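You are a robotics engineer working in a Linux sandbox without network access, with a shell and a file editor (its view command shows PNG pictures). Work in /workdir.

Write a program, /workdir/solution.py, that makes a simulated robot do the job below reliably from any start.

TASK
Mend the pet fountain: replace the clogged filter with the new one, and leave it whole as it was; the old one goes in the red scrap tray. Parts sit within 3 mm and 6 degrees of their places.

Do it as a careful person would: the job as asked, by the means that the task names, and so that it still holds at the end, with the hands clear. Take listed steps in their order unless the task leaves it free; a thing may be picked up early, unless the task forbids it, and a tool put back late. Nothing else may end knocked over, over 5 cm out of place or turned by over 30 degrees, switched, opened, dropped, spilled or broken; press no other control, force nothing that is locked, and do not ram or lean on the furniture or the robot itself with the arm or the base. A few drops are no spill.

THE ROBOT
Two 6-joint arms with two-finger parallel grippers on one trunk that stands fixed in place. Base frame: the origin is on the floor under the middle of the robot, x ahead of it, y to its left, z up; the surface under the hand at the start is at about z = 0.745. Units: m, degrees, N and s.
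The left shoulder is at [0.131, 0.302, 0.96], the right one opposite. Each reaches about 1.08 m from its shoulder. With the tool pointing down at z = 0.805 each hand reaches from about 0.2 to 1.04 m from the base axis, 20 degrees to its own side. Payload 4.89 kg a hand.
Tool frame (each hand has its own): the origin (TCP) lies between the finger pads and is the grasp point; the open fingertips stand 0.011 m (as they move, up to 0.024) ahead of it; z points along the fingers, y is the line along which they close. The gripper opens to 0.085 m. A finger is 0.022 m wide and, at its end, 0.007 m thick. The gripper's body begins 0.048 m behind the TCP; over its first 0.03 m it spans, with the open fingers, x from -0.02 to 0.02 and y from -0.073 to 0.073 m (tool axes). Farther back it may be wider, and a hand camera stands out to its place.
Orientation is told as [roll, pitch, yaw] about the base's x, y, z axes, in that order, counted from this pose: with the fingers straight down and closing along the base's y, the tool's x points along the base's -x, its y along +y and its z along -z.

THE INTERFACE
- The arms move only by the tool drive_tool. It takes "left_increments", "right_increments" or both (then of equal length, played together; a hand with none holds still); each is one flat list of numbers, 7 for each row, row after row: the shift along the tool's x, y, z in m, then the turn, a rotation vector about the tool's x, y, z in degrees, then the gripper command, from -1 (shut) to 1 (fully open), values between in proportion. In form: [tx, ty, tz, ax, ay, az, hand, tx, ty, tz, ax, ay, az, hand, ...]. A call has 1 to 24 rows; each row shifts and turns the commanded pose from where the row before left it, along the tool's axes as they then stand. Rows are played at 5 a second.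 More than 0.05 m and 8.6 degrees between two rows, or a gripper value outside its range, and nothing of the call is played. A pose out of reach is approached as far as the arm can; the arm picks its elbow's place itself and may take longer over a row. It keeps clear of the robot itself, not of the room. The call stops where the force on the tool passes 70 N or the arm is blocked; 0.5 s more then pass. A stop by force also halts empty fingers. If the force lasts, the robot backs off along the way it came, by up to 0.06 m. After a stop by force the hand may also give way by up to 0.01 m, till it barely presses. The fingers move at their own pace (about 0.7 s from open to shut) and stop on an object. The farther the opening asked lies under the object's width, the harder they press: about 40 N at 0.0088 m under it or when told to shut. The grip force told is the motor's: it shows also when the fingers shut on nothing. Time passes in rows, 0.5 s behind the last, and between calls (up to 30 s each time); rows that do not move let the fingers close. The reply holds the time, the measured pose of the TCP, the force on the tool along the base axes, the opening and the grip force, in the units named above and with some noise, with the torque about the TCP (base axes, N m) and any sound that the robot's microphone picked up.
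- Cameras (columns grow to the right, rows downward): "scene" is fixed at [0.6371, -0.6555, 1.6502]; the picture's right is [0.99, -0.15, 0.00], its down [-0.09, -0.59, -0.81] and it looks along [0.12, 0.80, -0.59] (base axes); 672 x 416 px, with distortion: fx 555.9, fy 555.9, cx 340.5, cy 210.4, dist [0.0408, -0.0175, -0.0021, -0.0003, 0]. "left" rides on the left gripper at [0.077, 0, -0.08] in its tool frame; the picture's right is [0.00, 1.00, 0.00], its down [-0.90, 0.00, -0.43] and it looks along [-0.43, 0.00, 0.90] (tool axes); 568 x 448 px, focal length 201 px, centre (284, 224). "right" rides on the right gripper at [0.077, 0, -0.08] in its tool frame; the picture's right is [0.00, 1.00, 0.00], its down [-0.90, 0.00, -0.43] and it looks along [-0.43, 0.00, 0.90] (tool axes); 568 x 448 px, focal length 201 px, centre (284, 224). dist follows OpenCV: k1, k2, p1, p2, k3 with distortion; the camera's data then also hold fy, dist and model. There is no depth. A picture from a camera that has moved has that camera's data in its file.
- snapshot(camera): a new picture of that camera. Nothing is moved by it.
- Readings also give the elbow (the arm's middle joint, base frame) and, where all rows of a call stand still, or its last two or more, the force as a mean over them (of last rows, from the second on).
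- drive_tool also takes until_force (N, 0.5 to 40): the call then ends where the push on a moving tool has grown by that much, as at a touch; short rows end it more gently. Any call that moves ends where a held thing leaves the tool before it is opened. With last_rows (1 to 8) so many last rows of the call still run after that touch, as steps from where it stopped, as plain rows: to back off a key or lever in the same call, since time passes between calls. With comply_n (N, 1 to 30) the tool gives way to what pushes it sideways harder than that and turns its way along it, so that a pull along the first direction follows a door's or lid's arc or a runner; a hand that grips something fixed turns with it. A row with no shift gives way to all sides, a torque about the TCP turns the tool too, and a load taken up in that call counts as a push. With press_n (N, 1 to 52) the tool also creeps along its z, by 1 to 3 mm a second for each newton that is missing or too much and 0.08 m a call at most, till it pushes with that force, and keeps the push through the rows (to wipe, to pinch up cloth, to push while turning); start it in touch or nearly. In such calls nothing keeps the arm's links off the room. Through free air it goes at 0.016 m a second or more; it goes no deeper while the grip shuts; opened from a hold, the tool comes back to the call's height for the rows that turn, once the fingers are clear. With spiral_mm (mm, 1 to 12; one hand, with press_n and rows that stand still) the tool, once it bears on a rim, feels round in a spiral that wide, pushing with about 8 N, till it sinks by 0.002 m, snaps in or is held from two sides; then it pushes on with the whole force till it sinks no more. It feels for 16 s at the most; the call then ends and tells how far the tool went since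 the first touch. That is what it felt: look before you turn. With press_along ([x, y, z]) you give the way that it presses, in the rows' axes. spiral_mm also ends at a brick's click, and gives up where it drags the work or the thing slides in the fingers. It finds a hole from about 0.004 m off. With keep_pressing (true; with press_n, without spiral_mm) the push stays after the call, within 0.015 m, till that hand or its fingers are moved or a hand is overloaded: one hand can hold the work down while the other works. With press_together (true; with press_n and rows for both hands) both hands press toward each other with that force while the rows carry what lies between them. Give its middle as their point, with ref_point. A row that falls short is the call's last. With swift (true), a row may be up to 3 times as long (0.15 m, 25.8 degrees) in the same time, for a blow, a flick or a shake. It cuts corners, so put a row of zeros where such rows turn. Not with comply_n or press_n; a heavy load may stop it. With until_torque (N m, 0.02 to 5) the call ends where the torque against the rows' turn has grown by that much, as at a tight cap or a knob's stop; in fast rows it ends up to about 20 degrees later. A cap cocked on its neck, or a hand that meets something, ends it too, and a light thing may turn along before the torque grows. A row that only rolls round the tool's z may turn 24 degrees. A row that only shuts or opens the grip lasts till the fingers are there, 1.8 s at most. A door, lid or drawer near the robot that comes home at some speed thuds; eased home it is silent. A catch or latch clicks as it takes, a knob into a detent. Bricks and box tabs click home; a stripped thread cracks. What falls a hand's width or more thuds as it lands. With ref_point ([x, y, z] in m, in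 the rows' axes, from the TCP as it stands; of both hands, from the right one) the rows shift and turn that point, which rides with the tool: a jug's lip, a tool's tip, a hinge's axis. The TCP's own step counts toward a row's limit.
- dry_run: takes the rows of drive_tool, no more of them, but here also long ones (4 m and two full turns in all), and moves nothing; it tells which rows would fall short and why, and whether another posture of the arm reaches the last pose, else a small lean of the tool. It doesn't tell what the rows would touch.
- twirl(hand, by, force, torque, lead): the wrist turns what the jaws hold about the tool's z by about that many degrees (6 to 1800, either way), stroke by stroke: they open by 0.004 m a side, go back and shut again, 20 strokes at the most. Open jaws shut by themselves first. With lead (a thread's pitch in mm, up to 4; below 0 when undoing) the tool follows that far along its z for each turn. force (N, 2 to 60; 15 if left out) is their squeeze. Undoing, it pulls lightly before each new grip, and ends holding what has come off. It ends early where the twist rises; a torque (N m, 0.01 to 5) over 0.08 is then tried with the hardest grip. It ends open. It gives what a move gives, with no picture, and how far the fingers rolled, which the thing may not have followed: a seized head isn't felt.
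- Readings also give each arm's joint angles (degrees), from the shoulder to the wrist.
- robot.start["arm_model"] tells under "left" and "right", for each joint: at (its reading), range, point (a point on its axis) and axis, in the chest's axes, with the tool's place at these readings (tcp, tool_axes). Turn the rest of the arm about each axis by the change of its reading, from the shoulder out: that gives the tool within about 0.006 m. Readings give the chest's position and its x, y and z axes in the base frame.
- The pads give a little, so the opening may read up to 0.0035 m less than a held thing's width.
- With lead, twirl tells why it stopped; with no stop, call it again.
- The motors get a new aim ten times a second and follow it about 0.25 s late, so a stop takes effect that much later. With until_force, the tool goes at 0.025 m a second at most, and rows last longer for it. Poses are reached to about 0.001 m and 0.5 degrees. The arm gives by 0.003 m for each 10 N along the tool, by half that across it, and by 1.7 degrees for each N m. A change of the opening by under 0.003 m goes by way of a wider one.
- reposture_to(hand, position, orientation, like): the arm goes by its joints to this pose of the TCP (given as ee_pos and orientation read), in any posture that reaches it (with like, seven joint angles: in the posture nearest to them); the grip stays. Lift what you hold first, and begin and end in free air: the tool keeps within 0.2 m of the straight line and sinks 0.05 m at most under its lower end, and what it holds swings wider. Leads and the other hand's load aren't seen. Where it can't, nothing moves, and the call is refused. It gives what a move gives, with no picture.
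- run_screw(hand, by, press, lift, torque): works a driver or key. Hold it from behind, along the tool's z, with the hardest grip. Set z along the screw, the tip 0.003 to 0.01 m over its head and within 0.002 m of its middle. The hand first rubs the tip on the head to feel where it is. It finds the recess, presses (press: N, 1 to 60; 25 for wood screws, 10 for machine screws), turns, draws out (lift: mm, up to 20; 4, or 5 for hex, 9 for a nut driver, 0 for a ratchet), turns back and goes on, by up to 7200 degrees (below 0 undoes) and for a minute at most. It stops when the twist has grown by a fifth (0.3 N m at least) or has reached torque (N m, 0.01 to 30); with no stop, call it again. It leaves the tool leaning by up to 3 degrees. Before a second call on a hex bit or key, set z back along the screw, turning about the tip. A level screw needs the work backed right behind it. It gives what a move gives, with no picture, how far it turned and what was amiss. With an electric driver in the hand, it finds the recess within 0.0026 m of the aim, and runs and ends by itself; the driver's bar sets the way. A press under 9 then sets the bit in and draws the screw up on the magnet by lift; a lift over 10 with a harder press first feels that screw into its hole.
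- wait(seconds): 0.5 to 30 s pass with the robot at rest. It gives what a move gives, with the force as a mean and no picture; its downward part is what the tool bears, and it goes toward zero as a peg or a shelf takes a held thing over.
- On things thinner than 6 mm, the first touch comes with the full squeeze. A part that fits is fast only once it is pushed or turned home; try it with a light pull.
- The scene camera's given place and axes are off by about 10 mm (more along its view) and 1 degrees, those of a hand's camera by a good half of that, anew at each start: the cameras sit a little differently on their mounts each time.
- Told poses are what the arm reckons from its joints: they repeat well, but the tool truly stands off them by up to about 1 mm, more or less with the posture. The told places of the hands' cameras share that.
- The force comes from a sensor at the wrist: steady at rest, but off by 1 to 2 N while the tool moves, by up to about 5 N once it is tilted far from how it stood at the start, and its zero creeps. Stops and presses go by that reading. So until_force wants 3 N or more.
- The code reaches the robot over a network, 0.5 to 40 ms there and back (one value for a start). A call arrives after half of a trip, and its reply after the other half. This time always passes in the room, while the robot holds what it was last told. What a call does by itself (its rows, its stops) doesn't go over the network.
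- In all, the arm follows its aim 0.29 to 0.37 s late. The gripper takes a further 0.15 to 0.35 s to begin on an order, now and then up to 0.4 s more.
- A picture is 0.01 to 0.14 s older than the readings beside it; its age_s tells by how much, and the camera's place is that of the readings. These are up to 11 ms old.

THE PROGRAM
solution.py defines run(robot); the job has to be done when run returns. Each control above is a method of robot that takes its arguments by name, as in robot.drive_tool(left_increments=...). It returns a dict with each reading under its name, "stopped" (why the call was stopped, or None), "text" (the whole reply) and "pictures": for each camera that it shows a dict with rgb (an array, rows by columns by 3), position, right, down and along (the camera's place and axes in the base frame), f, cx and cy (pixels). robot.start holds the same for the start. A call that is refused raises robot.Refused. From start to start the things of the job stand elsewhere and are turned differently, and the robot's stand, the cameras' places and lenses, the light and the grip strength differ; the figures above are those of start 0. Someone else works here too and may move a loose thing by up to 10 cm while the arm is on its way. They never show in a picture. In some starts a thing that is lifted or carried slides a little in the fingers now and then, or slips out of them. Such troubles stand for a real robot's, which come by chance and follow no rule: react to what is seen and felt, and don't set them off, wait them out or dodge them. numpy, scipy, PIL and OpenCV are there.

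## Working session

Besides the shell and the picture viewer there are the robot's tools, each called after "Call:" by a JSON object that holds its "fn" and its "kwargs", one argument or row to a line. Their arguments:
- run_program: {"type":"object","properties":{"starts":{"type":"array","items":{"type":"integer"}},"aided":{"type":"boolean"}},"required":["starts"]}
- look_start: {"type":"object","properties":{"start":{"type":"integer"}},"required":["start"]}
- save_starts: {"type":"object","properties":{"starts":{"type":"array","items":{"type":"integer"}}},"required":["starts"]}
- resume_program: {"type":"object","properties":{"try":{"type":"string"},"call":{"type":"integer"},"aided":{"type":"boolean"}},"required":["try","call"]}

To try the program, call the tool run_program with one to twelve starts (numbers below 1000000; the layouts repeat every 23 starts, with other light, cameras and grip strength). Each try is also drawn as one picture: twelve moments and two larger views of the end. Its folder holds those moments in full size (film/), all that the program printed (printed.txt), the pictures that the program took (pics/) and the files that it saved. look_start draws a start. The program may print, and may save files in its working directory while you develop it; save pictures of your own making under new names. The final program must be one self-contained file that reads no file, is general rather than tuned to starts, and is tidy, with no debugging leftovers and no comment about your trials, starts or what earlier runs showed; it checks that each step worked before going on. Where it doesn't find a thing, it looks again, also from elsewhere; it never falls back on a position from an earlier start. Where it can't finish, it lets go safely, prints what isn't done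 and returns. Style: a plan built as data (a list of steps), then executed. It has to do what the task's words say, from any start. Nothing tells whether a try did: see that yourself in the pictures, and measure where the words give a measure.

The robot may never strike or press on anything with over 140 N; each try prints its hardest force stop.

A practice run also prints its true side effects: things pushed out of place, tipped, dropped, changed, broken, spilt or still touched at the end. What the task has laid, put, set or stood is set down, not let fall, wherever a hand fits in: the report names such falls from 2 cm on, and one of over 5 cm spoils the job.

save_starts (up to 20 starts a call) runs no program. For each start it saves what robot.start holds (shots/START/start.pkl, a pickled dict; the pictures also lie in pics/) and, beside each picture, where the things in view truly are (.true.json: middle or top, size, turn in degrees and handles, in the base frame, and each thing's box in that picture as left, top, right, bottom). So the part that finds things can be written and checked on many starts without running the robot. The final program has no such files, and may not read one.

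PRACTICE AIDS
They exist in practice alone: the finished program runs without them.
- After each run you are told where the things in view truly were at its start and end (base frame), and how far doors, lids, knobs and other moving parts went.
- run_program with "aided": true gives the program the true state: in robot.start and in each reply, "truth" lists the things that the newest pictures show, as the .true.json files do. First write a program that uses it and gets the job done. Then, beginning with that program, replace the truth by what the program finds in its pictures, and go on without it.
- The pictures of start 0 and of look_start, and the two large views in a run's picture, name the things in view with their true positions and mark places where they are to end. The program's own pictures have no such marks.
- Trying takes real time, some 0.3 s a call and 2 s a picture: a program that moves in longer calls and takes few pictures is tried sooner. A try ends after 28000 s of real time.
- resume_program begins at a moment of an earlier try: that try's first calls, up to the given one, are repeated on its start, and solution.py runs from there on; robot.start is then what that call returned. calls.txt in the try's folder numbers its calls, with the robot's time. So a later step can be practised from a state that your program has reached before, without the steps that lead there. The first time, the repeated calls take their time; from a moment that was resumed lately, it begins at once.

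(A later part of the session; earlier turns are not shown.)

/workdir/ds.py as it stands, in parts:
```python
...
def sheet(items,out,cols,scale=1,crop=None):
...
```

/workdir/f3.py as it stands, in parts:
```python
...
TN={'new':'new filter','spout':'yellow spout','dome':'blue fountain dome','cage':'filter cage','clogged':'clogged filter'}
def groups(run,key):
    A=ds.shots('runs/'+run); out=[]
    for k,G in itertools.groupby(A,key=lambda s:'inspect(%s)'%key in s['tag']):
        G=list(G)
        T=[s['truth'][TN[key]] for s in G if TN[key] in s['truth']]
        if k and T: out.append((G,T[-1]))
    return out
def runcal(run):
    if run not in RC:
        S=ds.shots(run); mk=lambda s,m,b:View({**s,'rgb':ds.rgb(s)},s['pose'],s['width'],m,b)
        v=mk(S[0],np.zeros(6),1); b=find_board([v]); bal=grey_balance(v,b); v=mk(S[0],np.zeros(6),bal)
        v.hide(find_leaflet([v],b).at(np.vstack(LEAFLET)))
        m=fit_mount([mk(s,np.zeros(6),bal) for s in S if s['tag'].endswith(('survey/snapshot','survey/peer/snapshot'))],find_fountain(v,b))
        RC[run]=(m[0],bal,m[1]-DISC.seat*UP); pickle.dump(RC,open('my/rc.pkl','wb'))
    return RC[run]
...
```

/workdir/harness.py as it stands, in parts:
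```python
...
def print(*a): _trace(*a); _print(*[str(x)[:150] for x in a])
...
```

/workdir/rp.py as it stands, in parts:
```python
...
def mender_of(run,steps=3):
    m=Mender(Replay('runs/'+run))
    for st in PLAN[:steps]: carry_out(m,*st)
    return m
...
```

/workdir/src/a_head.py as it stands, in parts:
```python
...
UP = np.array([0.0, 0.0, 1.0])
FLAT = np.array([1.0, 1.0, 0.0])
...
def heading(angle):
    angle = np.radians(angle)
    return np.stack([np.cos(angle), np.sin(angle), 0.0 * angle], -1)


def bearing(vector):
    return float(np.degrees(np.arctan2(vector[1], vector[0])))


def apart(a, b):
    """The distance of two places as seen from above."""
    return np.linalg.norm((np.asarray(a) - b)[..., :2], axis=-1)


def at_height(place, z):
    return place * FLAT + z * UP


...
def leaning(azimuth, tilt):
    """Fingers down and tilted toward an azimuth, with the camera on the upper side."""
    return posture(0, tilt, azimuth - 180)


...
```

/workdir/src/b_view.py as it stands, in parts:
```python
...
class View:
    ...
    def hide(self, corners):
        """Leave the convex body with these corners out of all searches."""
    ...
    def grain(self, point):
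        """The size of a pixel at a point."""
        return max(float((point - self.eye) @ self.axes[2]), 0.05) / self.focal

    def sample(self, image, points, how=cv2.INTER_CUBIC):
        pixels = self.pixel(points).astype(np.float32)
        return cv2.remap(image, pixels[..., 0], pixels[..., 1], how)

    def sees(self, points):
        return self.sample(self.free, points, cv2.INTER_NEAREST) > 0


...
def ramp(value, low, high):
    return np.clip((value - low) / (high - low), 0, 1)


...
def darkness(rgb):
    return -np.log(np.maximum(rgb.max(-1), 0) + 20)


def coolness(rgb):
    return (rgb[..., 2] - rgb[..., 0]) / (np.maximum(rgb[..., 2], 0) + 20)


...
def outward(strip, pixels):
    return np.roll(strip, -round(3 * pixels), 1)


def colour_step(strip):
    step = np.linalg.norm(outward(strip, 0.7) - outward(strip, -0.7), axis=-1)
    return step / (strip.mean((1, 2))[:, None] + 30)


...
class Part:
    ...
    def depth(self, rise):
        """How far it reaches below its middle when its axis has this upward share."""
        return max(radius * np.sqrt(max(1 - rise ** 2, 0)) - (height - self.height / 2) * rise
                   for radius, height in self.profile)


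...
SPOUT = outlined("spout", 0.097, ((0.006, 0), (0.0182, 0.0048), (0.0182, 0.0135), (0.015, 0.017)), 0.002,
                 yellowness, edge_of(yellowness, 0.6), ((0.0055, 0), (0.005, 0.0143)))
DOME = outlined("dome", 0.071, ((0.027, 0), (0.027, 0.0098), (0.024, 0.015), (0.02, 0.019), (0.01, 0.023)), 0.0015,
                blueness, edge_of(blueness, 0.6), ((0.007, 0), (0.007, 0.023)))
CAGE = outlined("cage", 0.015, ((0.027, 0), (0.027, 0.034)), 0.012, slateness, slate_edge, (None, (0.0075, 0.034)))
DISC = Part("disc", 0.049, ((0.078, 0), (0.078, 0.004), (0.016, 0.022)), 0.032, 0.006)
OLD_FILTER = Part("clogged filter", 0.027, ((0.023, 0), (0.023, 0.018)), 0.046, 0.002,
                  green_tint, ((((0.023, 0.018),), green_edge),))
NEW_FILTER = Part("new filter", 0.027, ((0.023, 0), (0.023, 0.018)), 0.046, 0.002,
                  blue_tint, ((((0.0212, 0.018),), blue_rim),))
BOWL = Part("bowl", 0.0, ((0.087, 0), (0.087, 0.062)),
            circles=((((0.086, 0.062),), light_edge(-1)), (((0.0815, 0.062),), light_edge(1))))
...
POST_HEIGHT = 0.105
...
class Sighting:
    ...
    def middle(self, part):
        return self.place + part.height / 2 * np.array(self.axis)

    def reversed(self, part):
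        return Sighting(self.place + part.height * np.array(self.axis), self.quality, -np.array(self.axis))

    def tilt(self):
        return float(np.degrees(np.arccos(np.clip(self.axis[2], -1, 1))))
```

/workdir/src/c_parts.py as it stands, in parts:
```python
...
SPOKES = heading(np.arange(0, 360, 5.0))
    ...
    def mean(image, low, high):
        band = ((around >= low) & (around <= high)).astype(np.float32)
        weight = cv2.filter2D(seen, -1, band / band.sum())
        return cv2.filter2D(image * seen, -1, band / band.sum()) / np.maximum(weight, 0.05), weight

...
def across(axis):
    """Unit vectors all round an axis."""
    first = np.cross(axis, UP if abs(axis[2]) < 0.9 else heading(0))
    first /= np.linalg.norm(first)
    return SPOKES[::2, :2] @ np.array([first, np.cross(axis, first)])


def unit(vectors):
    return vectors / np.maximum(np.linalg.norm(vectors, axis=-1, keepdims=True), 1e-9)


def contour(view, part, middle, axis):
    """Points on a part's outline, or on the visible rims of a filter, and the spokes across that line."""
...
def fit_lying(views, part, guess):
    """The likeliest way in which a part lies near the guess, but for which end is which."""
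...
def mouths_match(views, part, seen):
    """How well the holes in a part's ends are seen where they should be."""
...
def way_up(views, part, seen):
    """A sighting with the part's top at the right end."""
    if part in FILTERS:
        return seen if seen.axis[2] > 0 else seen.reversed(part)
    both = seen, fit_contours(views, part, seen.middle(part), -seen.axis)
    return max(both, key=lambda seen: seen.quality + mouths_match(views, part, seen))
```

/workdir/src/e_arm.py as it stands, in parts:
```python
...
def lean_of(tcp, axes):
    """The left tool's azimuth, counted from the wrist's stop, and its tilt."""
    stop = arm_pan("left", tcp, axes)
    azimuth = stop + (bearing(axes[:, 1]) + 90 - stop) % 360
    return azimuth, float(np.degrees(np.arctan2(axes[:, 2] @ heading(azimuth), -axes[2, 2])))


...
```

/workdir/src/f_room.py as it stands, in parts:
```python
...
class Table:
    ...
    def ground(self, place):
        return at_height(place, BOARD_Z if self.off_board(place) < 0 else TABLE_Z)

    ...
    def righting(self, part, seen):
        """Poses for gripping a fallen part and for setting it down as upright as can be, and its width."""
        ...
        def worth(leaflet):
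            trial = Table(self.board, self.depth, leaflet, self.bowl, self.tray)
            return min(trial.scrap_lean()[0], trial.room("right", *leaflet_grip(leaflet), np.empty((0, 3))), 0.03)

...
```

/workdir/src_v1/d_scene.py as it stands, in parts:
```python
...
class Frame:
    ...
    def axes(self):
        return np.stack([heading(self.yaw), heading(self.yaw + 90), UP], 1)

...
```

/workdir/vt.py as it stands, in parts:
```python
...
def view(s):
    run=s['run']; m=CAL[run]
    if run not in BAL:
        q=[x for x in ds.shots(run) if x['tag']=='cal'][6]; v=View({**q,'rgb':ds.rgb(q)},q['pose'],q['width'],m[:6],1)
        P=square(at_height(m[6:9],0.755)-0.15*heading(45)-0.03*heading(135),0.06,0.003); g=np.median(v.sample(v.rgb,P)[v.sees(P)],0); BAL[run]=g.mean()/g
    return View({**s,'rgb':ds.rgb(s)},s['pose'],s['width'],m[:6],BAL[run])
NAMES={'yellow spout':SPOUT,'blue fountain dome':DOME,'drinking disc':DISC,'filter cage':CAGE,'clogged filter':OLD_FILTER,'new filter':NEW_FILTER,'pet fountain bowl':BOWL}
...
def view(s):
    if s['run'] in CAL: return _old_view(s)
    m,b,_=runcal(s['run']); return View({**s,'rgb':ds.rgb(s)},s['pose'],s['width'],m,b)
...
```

```bash
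cd /workdir && cat > g6.py <<'E'
from f3 import *
def hide_bowl(v,bowl,filt=True):
    rim=bowl+BOWL.radius*SPOKES[::3]
    for a,b in zip(rim,np.roll(rim,1,0)):
        if (a+b-2*bowl)@(v.eye-a)>0:
            inner=bowl+0.93*(np.array([a,b])-bowl)
            v.hide(np.vstack([a,b,a+BOWL.height*UP,b+BOWL.height*UP,inner+BOWL.height*UP]))
    v.hide(np.vstack([bowl+0.007*SPOKES[::9]+z*UP for z in (0.04,POST_HEIGHT)]))
    v.hide(np.vstack([bowl+0.023*SPOKES[::6]+z*UP for z in (0.01,0.045 if filt else 0.027)]))
CASES=(('028_start59','cage'),('028_start60','cage'),('028_start61','cage'),('028_start64','cage'),('028_start65','cage'),('028_start68','cage'),('028_start62','new'))
if __name__=='__main__':
  items=[]
  for run,key in CASES:
    bowl=runcal('runs/'+run)[2]; part=NAMES[TN[key]]
    Gs=[(G,t) for G,t in groups(run,key) if t['tilt']>45 and t['tilt']<120]
    G,t=Gs[0]; c=np.array(t['centre']); V=[view(s) for s in G]
    for v in V: hide_bowl(v,bowl,key=='cage')
    s=fit_lying(V,part,c+[0.005,-0.004,0]); r=way_up(V,part,s)
    print(run[-2:],G[0]['n'],key,len(V),t['tilt'],round(bearing(bowl-c)),'->',round(r.tilt()),round(bearing(r.axis)),((r.middle(part)-c)*1000).round(1),round(r.quality,2),[np.round(v.eye-c,2) for v in V])
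    row=[]
    for v in V:
        g=np.linspace(-0.055,0.055,200); P=c+g[None,:,None]*v.axes[0]+g[:,None,None]*v.axes[1]
        im=np.clip(v.sample(v.rgb,P)*1.3,0,255); im[~v.sees(P),0]*=0.6; im=im.astype(np.uint8).copy()
        pts,_=contour(v,part,r.middle(part),r.axis); ray=pts-v.eye; q=v.eye+ray*(((c-v.eye)@v.axes[2])/(ray@v.axes[2]))[:,None]-c
        for x,y in (q@v.axes[:2].T/0.11+0.5)*199: cv2.circle(im,(int(x),int(y)),1,(255,0,0),-1)
        row.append((im,run[-2:]))
    items+=row+[(np.zeros_like(row[0][0]),'')]*(4-len(row))
  ds.sheet(items,'my/a.png',8)
E
python g6.py
```

```text
59 221 cage 7 90 108 -> 86 -90 [ 0.5 -6.3  2.4] 0.35 [array([0.02, 0.01, 0.16]), array([-0.08,  0.09,  0.12]), array([-0.09, -0.03,  0.12]), array([-0.04,  0.  ,  0.18]), array([-0.14,  0.09,  0.14]), array([-0.15, -0.04,  0.13]), array([ 0.05, -0.09,  0.14])]
60 209 cage 5 75 67 -> 110 -130 [-1.9 -1.3  4.9] 0.63 [array([-0.01,  0.  ,  0.21]), array([-0.1 , -0.07,  0.16]), array([-0.  , -0.01,  0.27]), array([-0.09,  0.08,  0.22]), array([-0.09, -0.08,  0.22])]
61 211 cage 7 72 8 -> 114 -158 [-3.8 -2.5 -0.4] 0.5 [array([ 0.01, -0.03,  0.16]), array([-0.09,  0.05,  0.12]), array([-0.1 , -0.07,  0.11]), array([ 0.12, -0.13,  0.16]), array([-0.01, -0.01,  0.23]), array([-0.09, -0.09,  0.18]), array([ 0.08, -0.1 ,  0.19])]
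64 212 cage 4 72 78 -> 119 -105 [ 0.9 -3.7  6.1] 0.55 [array([-0.  ,  0.  ,  0.26]), array([-0.1 ,  0.07,  0.22]), array([-0.11, -0.03,  0.21]), array([ 0.08, -0.09,  0.22])]
65 222 cage 4 73 39 -> 115 -158 [-4.  -1.7  1. ] 0.5 [array([0. , 0. , 0.2]), array([0.  , 0.13, 0.16]), array([-0.1 , -0.05,  0.15]), array([ 0.1 , -0.07,  0.16])]
68 260 cage 8 90 80 -> 91 89 [-0.9 -3.6  6.8] 0.49 [array([0.  , 0.01, 0.28]), array([-0.1 ,  0.09,  0.24]), array([-0.1 , -0.03,  0.23]), array([ 0.09, -0.08,  0.24]), array([-0.  ,  0.01,  0.25]), array([-0.1 ,  0.09,  0.21]), array([-0.11, -0.03,  0.2 ]), array([ 0.09, -0.08,  0.21])]
62 156 new 8 90 61 -> 87 -133 [-1.2  1.7  0.5] 0.24 [array([-0.02,  0.01,  0.25]), array([-0.13,  0.09,  0.21]), array([-0.13, -0.02,  0.2 ]), array([ 0.07, -0.07,  0.21]), array([-0.01,  0.01,  0.25]), array([-0.11,  0.09,  0.21]), array([-0.11, -0.02,  0.2 ]), array([ 0.08, -0.08,  0.21])]
```

View /workdir/my/a.png

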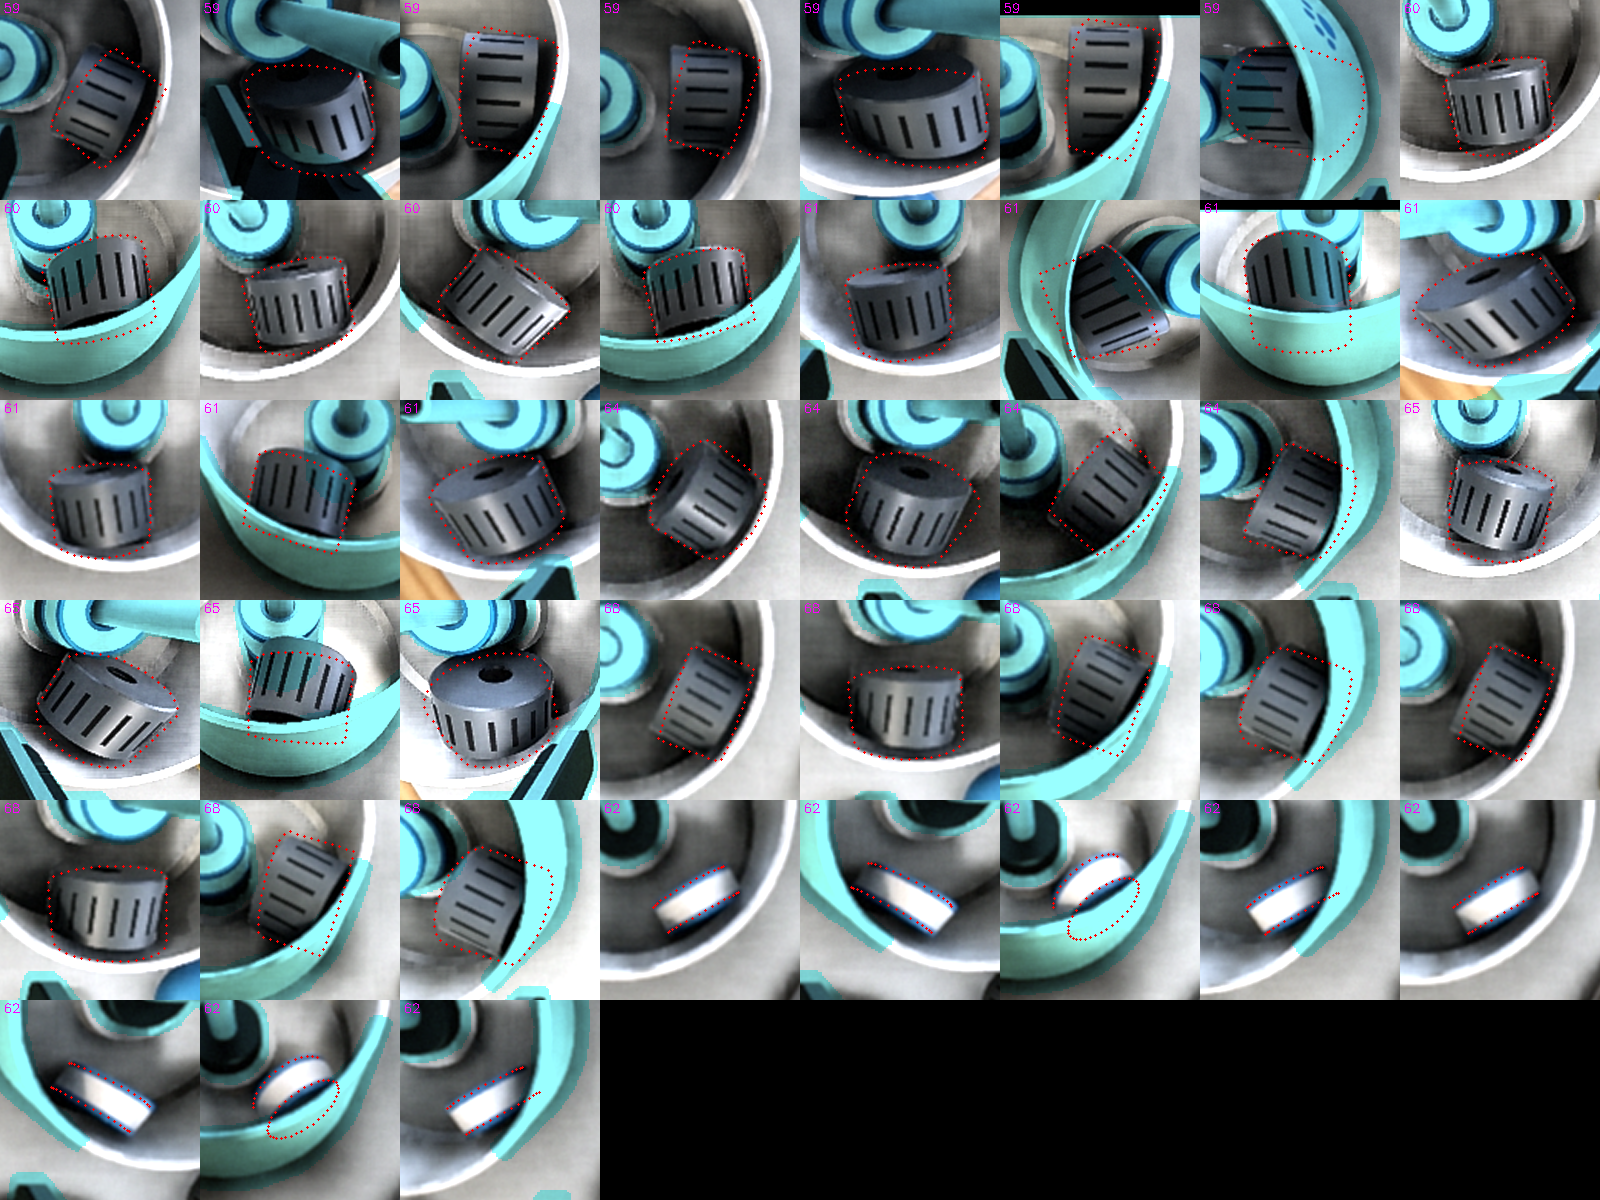

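```bash
cd /workdir && cat > g7.py <<'E'
from rp import *
import collections
m=mender_of('027_start52',3); T=m.table; print(T.bowl)
spots={SPOUT:(0.75,0.0),DOME:(0.7,0.02),DISC:(0.68,0.28),OLD_FILTER:(1.07,0.4)}
for p,q in spots.items(): T.loose[p]=T.ground(np.array([*q,0]))
T.loose.pop(NEW_FILTER,None)
for r,tilt,z in ((0.052,73,0.79),(0.058,90,0.787),(0.108,90,0.782)):
  for ang in range(0,360,30):
    c=at_height(T.bowl+r*heading(ang),z); axis=-np.sin(np.radians(tilt))*heading(ang)+np.cos(np.radians(tilt))*UP
    s=Sighting(c-0.017*axis,1,axis); T.loose[CAGE]=s.place
    t0=time.time()
    try:
        g,d,w=T.righting(CAGE,s); print(r,ang,'ok w',w,'lean',np.round(lean_of(*g)),'final',np.round(lean_of(*d)),'rise %.2f'%(d[1]@g[1].T@axis)[2],'%.1fs'%(time.time()-t0))
    except Trouble as e: print(r,ang,e)
E
python g7.py
```

```text
[0.8842303  0.23272883 0.75665319]
0.052 0 ok w 0.054 lean [180.  -5.] final [109.  68.] rise 1.00 0.7s
0.052 30 ok w 0.054 lean [210.  -5.] final [109.  68.] rise 1.00 0.7s
0.052 60 ok w 0.054 lean [240.  -5.] final [109.  68.] rise 1.00 0.8s
0.052 90 ok w 0.054 lean [270.  -5.] final [109.  68.] rise 1.00 0.7s
0.052 120 ok w 0.054 lean [300.  -5.] final [109.  68.] rise 1.00 0.8s
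0.052 150 ok w 0.054 lean [330.  -5.] final [109.  68.] rise 1.00 0.7s
0.052 180 ok w 0.054 lean [10. -5.] final [109.  68.] rise 0.99 0.7s
0.052 210 ok w 0.054 lean [30. -5.] final [109.  68.] rise 1.00 0.8s
0.052 240 ok w 0.054 lean [60. -5.] final [109.  68.] rise 1.00 0.8s
0.052 270 ok w 0.054 lean [90. -5.] final [109.  68.] rise 1.00 0.8s
0.052 300 ok w 0.054 lean [120.  -5.] final [109.  68.] rise 1.00 0.7s
0.052 330 ok w 0.054 lean [150.  -5.] final [109.  68.] rise 1.00 0.7s
0.058 0 ok w 0.054 lean [180. -10.] final [79. 60.] rise 0.94 1.5s
0.058 30 ok w 0.054 lean [210. -10.] final [79. 60.] rise 0.94 1.5s
0.058 60 ok w 0.054 lean [240. -10.] final [79. 60.] rise 0.94 1.5s
0.058 90 ok w 0.054 lean [270. -10.] final [79. 60.] rise 0.94 1.4s
0.058 120 ok w 0.054 lean [300. -10.] final [79. 60.] rise 0.94 1.4s
0.058 150 ok w 0.054 lean [330. -10.] final [79. 60.] rise 0.94 1.4s
0.058 180 ok w 0.054 lean [180.   5.] final [  4. -45.] rise 0.77 1.4s
0.058 210 ok w 0.054 lean [ 30. -10.] final [79. 60.] rise 0.94 1.4s
0.058 240 ok w 0.054 lean [ 60. -10.] final [79. 60.] rise 0.94 1.3s
0.058 270 ok w 0.054 lean [ 90. -10.] final [79. 60.] rise 0.94 1.3s
0.058 300 ok w 0.054 lean [120. -10.] final [79. 60.] rise 0.94 1.4s
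0.058 330 ok w 0.054 lean [150. -10.] final [79. 60.] rise 0.94 1.3s
0.108 0 the hand can't get at the cage
0.108 30 ok w 0.054 lean [30. 10.] final [  4. -40.] rise 0.77 0.6s
0.108 60 ok w 0.054 lean [60.  5.] final [  4. -45.] rise 0.77 0.6s
0.108 90 ok w 0.054 lean [90.  5.] final [  4. -45.] rise 0.77 0.6s
0.108 120 ok w 0.054 lean [120.  10.] final [  4. -40.] rise 0.77 0.6s
0.108 150 ok w 0.054 lean [150.  10.] final [  4. -40.] rise 0.77 0.6s
0.108 180 ok w 0.054 lean [180.  10.] final [  4. -40.] rise 0.77 0.6s
0.108 210 ok w 0.054 lean [30. 10.] final [79. 60.] rise 0.77 0.7s
0.108 240 ok w 0.054 lean [60. 10.] final [79. 60.] rise 0.77 0.7s
0.108 270 ok w 0.054 lean [90.  5.] final [ 4. 55.] rise 0.77 0.7s
0.108 300 ok w 0.054 lean [300.  10.] final [  4. -40.] rise 0.77 0.6s
0.108 330 the hand can't get at the cage
```

```bash
cd /workdir && cat > g8.py <<'E'
from g6 import *
import types
def mk(lo,hi,d):
  def e(strip):
    step, dark, cool = colour_step(strip), darkness(strip), coolness(strip)
    drops = [ramp(outward(kind, -2) - outward(kind, 2), 0, drop) for kind, drop in ((dark, 0.3), (cool, d))]
    return step, ramp(step, 0.02, 0.1) * np.maximum(*drops) * ramp(outward(cool,-2),lo,hi)
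  return e
data=[]
for run,key in CASES[:6]:
    bowl=runcal('runs/'+run)[2]
    Gs=[(G,t) for G,t in groups(run,key) if t['tilt']>45 and t['tilt']<120]
    G,t=Gs[0]; c=np.array(t['centre']); V=[view(s) for s in G][:4]
    for v in V: hide_bowl(v,bowl,key=='cage')
    data.append((run,V,c,t,bowl))
for args in ((-2,-1,0.1),(-0.02,0.04,0.1),(0,0.08,0.1),(0.02,0.1,0.06)):
  object.__setattr__(CAGE,'circles',((CAGE.profile,mk(*args)),)); print(args)
  for run,V,c,t,bowl in data:
    s=fit_lying(V,CAGE,c+[0.005,-0.004,0]); 
    if s.axis@(bowl-c)*FLAT@np.ones(3) if 0 else (s.axis*FLAT)@(bowl-c)<0: s=s.reversed(CAGE)
    print(' ',run[-2:],t['tilt'],round(bearing(bowl-c)),'->',round(s.tilt()),round(bearing(s.axis)),((s.middle(CAGE)-c)*1000).round(1),round(s.quality,2),'m %.2f %.2f'%(mouths_match(V,CAGE,s),mouths_match(V,CAGE,s.reversed(CAGE))))
E
python g8.py
```

```text
(-2, -1, 0.1)
  59 90 108 -> 29 39 [-0.2 -2.6  7. ] 0.41 m -0.03 0.38
  60 75 67 -> 64 49 [-1.4 -0.7  4.8] 0.63 m -0.42 0.38
  61 72 8 -> 63 20 [-3.9 -5.   1.9] 0.42 m 0.11 0.24
  64 72 78 -> 60 71 [ 1.4 -3.5  7.6] 0.53 m -0.04 0.38
  65 73 39 -> 64 22 [-4.3 -1.4  1.5] 0.56 m -0.01 0.38
  68 90 80 -> 92 88 [-0.9 -3.6  6.9] 0.51 m 0.19 0.11
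(-0.02, 0.04, 0.1)
  59 90 108 -> 97 93 [-1.9 -7.4  6.2] 0.38 m 0.16 0.35
  60 75 67 -> 70 49 [-1.4 -1.3  2.6] 0.52 m -0.10 0.32
  61 72 8 -> 63 19 [-4.5 -4.3  0.9] 0.41 m 0.13 0.23
  64 72 78 -> 59 83 [-0.7 -4.2  2.9] 0.54 m -0.03 0.38
  65 73 39 -> 62 7 [-2.7 -0.6  1.7] 0.53 m -0.19 0.38
  68 90 80 -> 91 88 [-1.2 -3.5  7.2] 0.49 m 0.19 0.11
(0, 0.08, 0.1)
  59 90 108 -> 170 89 [ 5.9 -1.5 -8. ] 0.38 m 0.38 -0.07
  60 75 67 -> 79 46 [ 0.5 -1.  -0.1] 0.64 m 0.38 0.03
  61 72 8 -> 63 19 [-4.5 -4.2  0.8] 0.41 m 0.13 0.23
  64 72 78 -> 63 75 [ 0.6 -2.4  5.3] 0.5 m -0.04 0.38
  65 73 39 -> 171 -20 [-3.4 -1.8 -1. ] 0.51 m 0.38 -0.08
  68 90 80 -> 91 88 [-1.5 -3.4  7.6] 0.45 m 0.19 0.11
(0.02, 0.1, 0.06)
  59 90 108 -> 93 91 [-2.3 -7.4  5. ] 0.37 m -0.14 0.38
  60 75 67 -> 79 45 [ 0.1 -0.8 -0. ] 0.61 m 0.38 0.07
  61 72 8 -> 65 19 [-4.3 -3.9  0.6] 0.42 m 0.10 0.23
  64 72 78 -> 65 80 [-0.6 -2.3  2. ] 0.47 m -0.01 0.38
  65 73 39 -> 63 6 [-2.3 -0.6  2.1] 0.53 m -0.09 0.38
  68 90 80 -> 88 82 [-4.2 -2.4  9.2] 0.46 m 0.06 0.38
```

```bash
cd /workdir && cat > g9.py <<'E'
from f3 import *
def hb(v,bowl,mode):
    if mode==0: return
    rim=bowl+BOWL.radius*SPOKES[::3]
    for a,b in zip(rim,np.roll(rim,1,0)):
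        if (a+b-2*bowl)@(v.eye-a)>0:
            v.hide(np.vstack([a,b,a+BOWL.height*UP,b+BOWL.height*UP]))
    if mode>1: v.hide(np.vstack([bowl+0.007*SPOKES[::9]+z*UP for z in (0.04,POST_HEIGHT)]))
for run in ['028_start%d'%i for i in (59,60,61,62,64,65,67,68,69)]:
  bowl=runcal('runs/'+run)[2]
  for key in ('cage','new','clogged'):
    part=NAMES[TN[key]]; n=0
    for G,t in groups(run,key):
        c=np.array(t['centre'])
        if apart(c,bowl)>0.08 or n>0: continue
        G=G[:4]; V=[view(s) for s in G]
        if len(V)<2 or not V[0].sees(c[None,None]) or V[0].grain(c)>0.0016: continue
        n+=1; out=''
        for mode in (0,1,2):
            V=[view(s) for s in G]
            for v in V: hb(v,bowl,mode)
            r=way_up(V,part,fit_lying(V,part,c+[0.005,-0.004,0]))
            out+=' | %3d %4d %s %.2f low %.0f'%(r.tilt(),bearing(r.axis),((r.middle(part)-c)*1000).round(0),r.quality,1000*(r.middle(part)[2]-part.depth(r.axis[2])-0.76))
        print(run[-2:],key,t['tilt'],round(bearing(bowl-c)),out)
E
python g9.py
```

```text
59 cage 90 108  | 177   -5 [ 3. -1. 11.] 0.36 low 20 | 122 -153 [-3. -5. -8.] 0.35 low -12 | 120    5 [ 15.  -1. -12.] 0.38 low -17
59 new 15 102  |  12  -80 [-0. -1.  1.] 0.46 low 2 |  12  -80 [-0. -1.  1.] 0.54 low 2 |  12  -80 [-0. -1.  1.] 0.54 low 2
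60 cage 75 67  | 114  -60 [-1. -1.  8.] 0.48 low 6 | 116  -59 [-1. -1.  7.] 0.56 low 5 | 116  -59 [-1. -1.  7.] 0.56 low 5
61 cage 72 8  | 109 -158 [-4. -3.  0.] 0.44 low -0 | 152   79 [-4. -3. -2.] 0.48 low 2 | 151   82 [-4. -3. -2.] 0.47 low 1
61 clogged 16 -133  |  13   48 [ 0.  0. -2.] 0.54 low -1 |  13   48 [ 0.  0. -2.] 0.54 low -1 |  12   48 [ 0.  0. -2.] 0.59 low -1
62 new 90 61  |  88 -107 [ 20. -12.  37.] 0.12 low 37 |  35   61 [-13.  -3.  24.] 0.11 low 26 |  67   28 [17. -1. 22.] 0.12 low 20
64 cage 72 78  | 120   -3 [-0.  1. 18.] 0.50 low 16 | 178  126 [ 0. -2. 12.] 0.50 low 24 | 178  126 [ 0. -2. 12.] 0.50 low 24
64 new 144 73  |  34 -104 [ 0. -1.  1.] 0.58 low 1 |  34 -104 [ 0. -1.  1.] 0.58 low 1 |  34 -104 [ 0. -1.  1.] 0.58 low 1
65 cage 73 39  | 112 -173 [-0. -1.  2.] 0.56 low 2 | 113 -173 [-0. -0.  2.] 0.57 low 2 | 113 -173 [-0. -0.  2.] 0.57 low 2
65 new 167 12  |  12 -169 [1. 0. 2.] 0.56 low 2 |  12 -169 [1. 0. 2.] 0.59 low 2 |  11 -169 [1. 0. 2.] 0.58 low 2
67 new 141 108  |  35  -76 [-0. -1.  1.] 0.61 low 1 |  35  -76 [-0. -1.  1.] 0.61 low 1 |  35  -76 [-0. -1.  1.] 0.62 low 1
67 clogged 139 -139  |  55   27 [-6. -2. -5.] 0.39 low -7 |  55   27 [-6. -2. -5.] 0.39 low -7 |  56   26 [-6. -2. -5.] 0.42 low -7
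68 cage 90 80  | 121  -87 [-1.  7. 13.] 0.47 low 9 | 121  -89 [-1.  7. 13.] 0.44 low 8 | 121  -89 [-1.  7. 13.] 0.44 low 8
68 new 164 37  |  14 -139 [-0.  1.  2.] 0.52 low 3 |  14 -138 [-0.  1.  2.] 0.61 low 3 |  14 -138 [-0.  1.  2.] 0.61 low 3
68 clogged 0 -134  |   1 -118 [-0.  1.  1.] 0.65 low 0 |   1 -118 [-0.  1.  1.] 0.65 low 0 |   1 -121 [-0.  1.  1.] 0.68 low 0
69 new 16 -12  |  14  167 [-0.  1.  1.] 0.43 low 1 |  14  167 [-0.  1.  1.] 0.56 low 1 |  14  168 [-0.  1.  1.] 0.56 low 1
69 clogged 180 -125  |   1 -170 [-0.  1.  1.] 0.52 low 1 |   1 -171 [-0.  1.  1.] 0.66 low 1 |   1 -171 [-0.  1.  1.] 0.66 low 1
```

```bash
cd /workdir && cat > g10.py <<'E'
from f3 import *
run='028_start63'; runcal('runs/'+run); items=[]
for G,t in groups(run,'cage')[:2]:
    V=[view(s) for s in G[:4]]; c=np.array(t['centre']); r=way_up(V,CAGE,fit_lying(V,CAGE,c)); print(t['tilt'],r)
    first=across(r.axis)[0]; second=np.cross(r.axis,first); a=np.radians(np.arange(0,360,0.5)); z=np.arange(0.04,-0.006,-0.00025)
    rad=np.cos(a)[:,None]*first+np.sin(a)[:,None]*second
    for v in V:
        P=r.place+0.027*rad[None]+z[:,None,None]*r.axis
        im=np.clip(v.sample(v.rgb,P)*1.5,0,255); im[((v.eye-P)*rad).sum(-1)<0]=128
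        im[[24,160],::4]=(255,0,0)
        items.append((im.astype(np.uint8),''))
ds.sheet(items,'my/a.png',2)
E
python g10.py
```

```text
90 Sighting(place=array([0.85665911, 0.13868722, 0.78117798]), quality=np.float64(0.6399796482032253), axis=array([-0.44136025, -0.89713838,  0.01854344]))
0 Sighting(place=array([0.64140509, 0.10972659, 0.7536072 ]), quality=np.float64(0.7525185699095479), axis=array([-0.00255003,  0.01978105,  0.99980108]))
```

View /workdir/my/a.png

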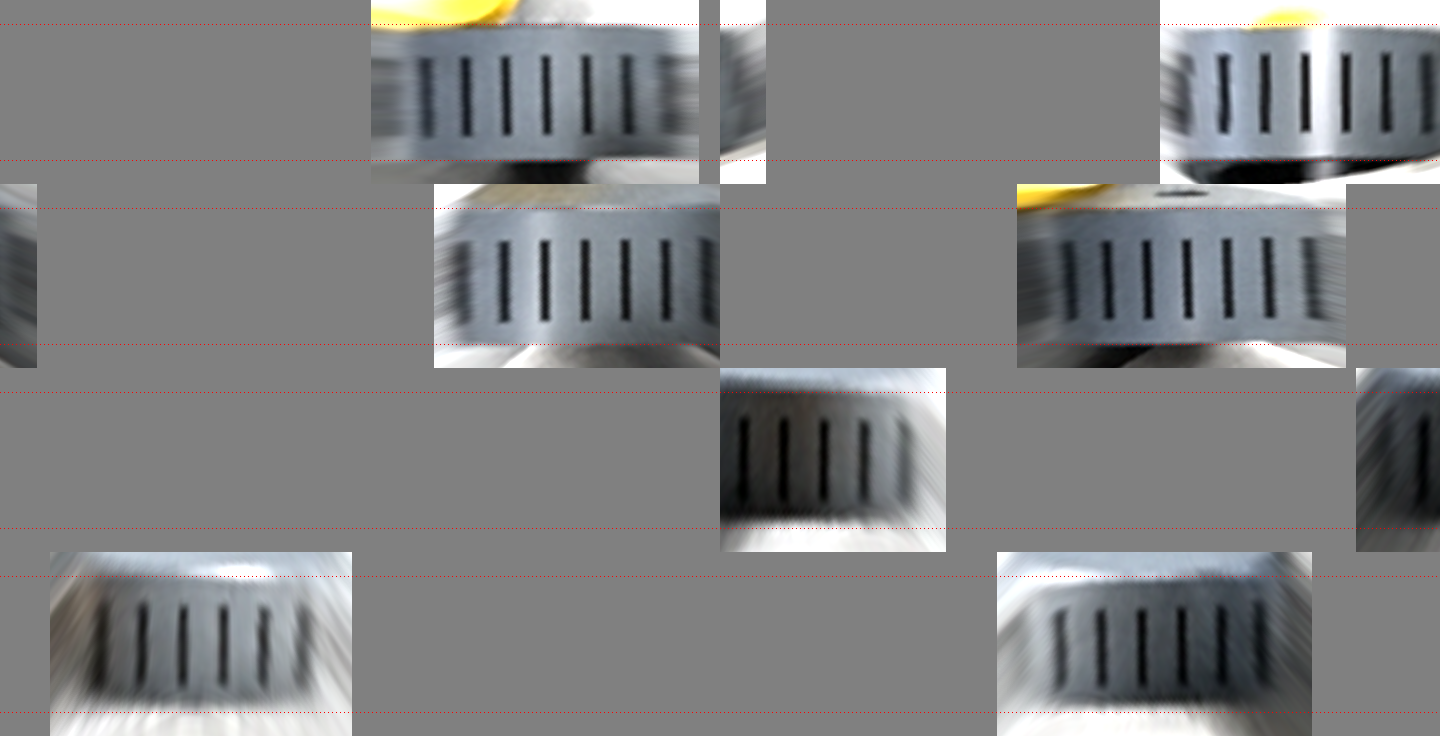

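```bash
cd /workdir && cat > g11.py <<'E'
from f3 import *
def hb(v,bowl):
    rim=bowl+BOWL.radius*SPOKES[::3]
    for a,b in zip(rim,np.roll(rim,1,0)):
        if (a+b-2*bowl)@(v.eye-a)>0:
            v.hide(np.vstack([a,b,a+BOWL.height*UP,b+BOWL.height*UP]))
def fit_slots(views, middle):
    images = [cv2.morphologyEx(darkness(view.rgb), cv2.MORPH_TOPHAT, np.ones((int(0.004 / view.grain(middle)) + 2,) * 2)) for view in views]
    images = [cv2.GaussianBlur(np.minimum(image,0.5), (0, 0), 0.001 / view.grain(middle)) * view.free for image, view in zip(images, views)]
    wave = np.exp(18j * np.radians(np.arange(0, 360, 5.0)))
    def waves(pose):
        axes = leaning(*pose[3:])
        radial = SPOKES @ axes.T
        wall = pose[:3] + CAGE.radius * radial + np.linspace(-0.009, 0.009, 7)[:, None, None] * axes[:, 2]
        return np.array([(view.sample(image, wall, cv2.INTER_LINEAR).mean(0) * ramp(radial @ unit(view.eye - pose[:3]), 0.2, 0.5)) @ wave for view, image in zip(views, images)])
    def climb(worth, pose, size):
        r = minimize(lambda p: -worth(waves(p)), pose, method="Nelder-Mead", options={"initial_simplex": np.vstack([pose, pose + size*np.diag([0.001]*3+[3,3])]), "xatol": 0.5, "fatol": 0.002})
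        return r.fun, r.x
    loose = lambda w: np.abs(w).sum()
    starts = sorted((np.r_[middle, a, t] for t in range(0,91,15) for a in range(0,360,15)), key=lambda p: -loose(waves(p)))
    _, pose = min((climb(loose, p, 4) for p in starts[:4]), key=lambda r: r[0])
    f, p2 = min((climb(lambda w: abs(w.sum()), pose+[0,0,dz,0,0], 1.5) for dz in (-0.004,0,0.004)), key=lambda r: r[0])
    return pose, p2, -f/len(views), loose(waves(pose))/len(views)
if __name__=='__main__':
 for run in ['028_start%d'%i for i in (54,59,60,61,63,64,65,68)]+['025_start25']:
  bowl=runcal('runs/'+run)[2]; part=CAGE; n=0
  for G,t in groups(run,'cage'):
        c=np.array(t['centre'])
        G=G[:4]; V=[view(s) for s in G]
        if len(V)<2 or not V[0].sees(c[None,None]) or V[0].grain(c)>0.0016 or n>2: continue
        n+=1
        if apart(c,bowl)<0.08:
            for v in V: hb(v,bowl)
        r=fit_lying(V,part,c+[0.005,-0.004,0]); t0=time.time()
        a,b,q,ql=fit_slots(V,r.middle(part))
        out=''
        for p in (a,b):
            s=Sighting(p[:3],1,-leaning(*p[3:])[:,2]); out+=' | %3d %4d %s'%(s.tilt(),bearing(s.axis),((p[:3]-c)*1000).round(0))
        print(run[-2:],t['tilt'],round(bearing(bowl-c)),'| %3d %4d %s %.2f'%(r.tilt(),bearing(r.axis),((r.middle(part)-c)*1000).round(0),r.quality),out,'%.2f %.2f %.1fs'%(q,ql,time.time()-t0))
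E
python g11.py
```

```text
54 90 87 |  87  -91 [-0.  4.  2.] 0.41  |  90  -94 [1. 1. 1.] |  90  -94 [1. 1. 1.] 1.87 1.88 0.2s
59 90 108 |  59   28 [-3. -5. -9.] 0.38  |  91  -73 [1. 0. 1.] |  91  -73 [1. 0. 1.] 1.86 1.87 0.2s
59 90 108 |   7  110 [-4. -4.  6.] 0.40  |  89  -73 [ 2. -1.  0.] |  89  -73 [ 2. -1.  0.] 1.68 1.69 0.2s
59 90 108 |  60 -175 [-3. -0. 21.] 0.40  |  79  108 [-0.  3.  2.] |  80  108 [-0.  3.  3.] 1.36 1.38 0.2s
60 75 67 |  63  120 [-1. -1.  8.] 0.55  |  70   47 [2. 1. 1.] |  72   46 [1. 1. 1.] 1.87 1.87 0.2s
61 72 8 |  26 -100 [-4. -3. -2.] 0.45  |  72   29 [-1. -2. -2.] |  72   29 [-1. -2. -2.] 1.96 1.98 0.2s
61 72 8 |  25   12 [-3. -3.  5.] 0.54  | 107 -150 [-2. -2. -2.] | 107 -150 [-1. -2. -2.] 1.70 1.71 0.2s
61 70 16 |  60   32 [-1. -1.  1.] 0.50  |  70   29 [-1. -2. -2.] |  70   29 [-1. -2. -2.] 1.90 1.91 0.2s
63 90 72 |  94 -116 [ 1.  2. -0.] 0.56  |  90   64 [-0.  2. -0.] |  90   64 [-0.  2. -0.] 2.06 2.07 0.2s
63 0 27 |   1   97 [ 0.  1. -1.] 0.75  |   0 -173 [ 0.  1. -1.] |   0 -178 [ 0.  1. -1.] 1.12 1.12 0.2s
63 0 95 |   1  127 [ 0.  1. -2.] 0.86  |   1  110 [ 0.  1. -2.] |   0  106 [ 0.  1. -1.] 0.87 0.88 0.1s
64 72 78 |   3  -12 [-1. -1. 14.] 0.53  |  70   74 [ 1. -0.  1.] |  71   74 [ 0. -0.  1.] 1.66 1.66 0.2s
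64 72 78 |  63  152 [-5. -0. 22.] 0.51  | 109 -104 [ 1. -0.  2.] | 109 -104 [ 1. -0.  1.] 1.56 1.57 0.2s
64 72 78 |  28  171 [-1. -1. 14.] 0.54  | 108 -104 [-0. -0.  2.] | 108 -104 [-0. -0.  2.] 1.65 1.66 0.2s
65 0 25 |   2  -12 [ 1. -0.  0.] 0.73  |   0   78 [ 1. -0.  0.] |   0   78 [ 1. -0.  0.] 1.10 1.11 0.2s
65 73 39 |  65    6 [-1. -0.  3.] 0.58  |  71   10 [-0.  1. -0.] |  72   12 [ 0. -0.  1.] 1.85 1.89 0.2s
68 90 80 |  58   91 [-1.  7. 14.] 0.47  |  90   79 [-1. -1.  1.] |  91   79 [-1. -1.  0.] 1.48 1.48 0.2s
68 90 80 |  35   -1 [-3.  2. 11.] 0.44  |  89 -100 [-1. -1.  1.] |  89 -100 [-1. -1.  1.] 1.73 1.73 0.3s
68 90 80 |  31 -127 [-1.  7. 15.] 0.47  |  90   79 [-1. -1.  0.] |  90   79 [-1. -1.  0.] 1.54 1.54 0.2s
25 0 0 |   1 -127 [-0.  1. -2.] 0.81  |   0   20 [-1.  1. -1.] |   0   21 [-1.  1. -1.] 0.94 0.94 0.1s
25 90 -1 |  88 -126 [-1. -1.  1.] 0.67  |  89 -132 [-0.  1.  1.] |  89 -131 [0. 1. 1.] 1.99 2.00 0.2s
25 0 -1 |   1 -136 [-0.  0. -1.] 0.83  |   0   17 [-0.  0. -0.] |   0   17 [-0.  0. -0.] 0.93 0.93 0.1s
```

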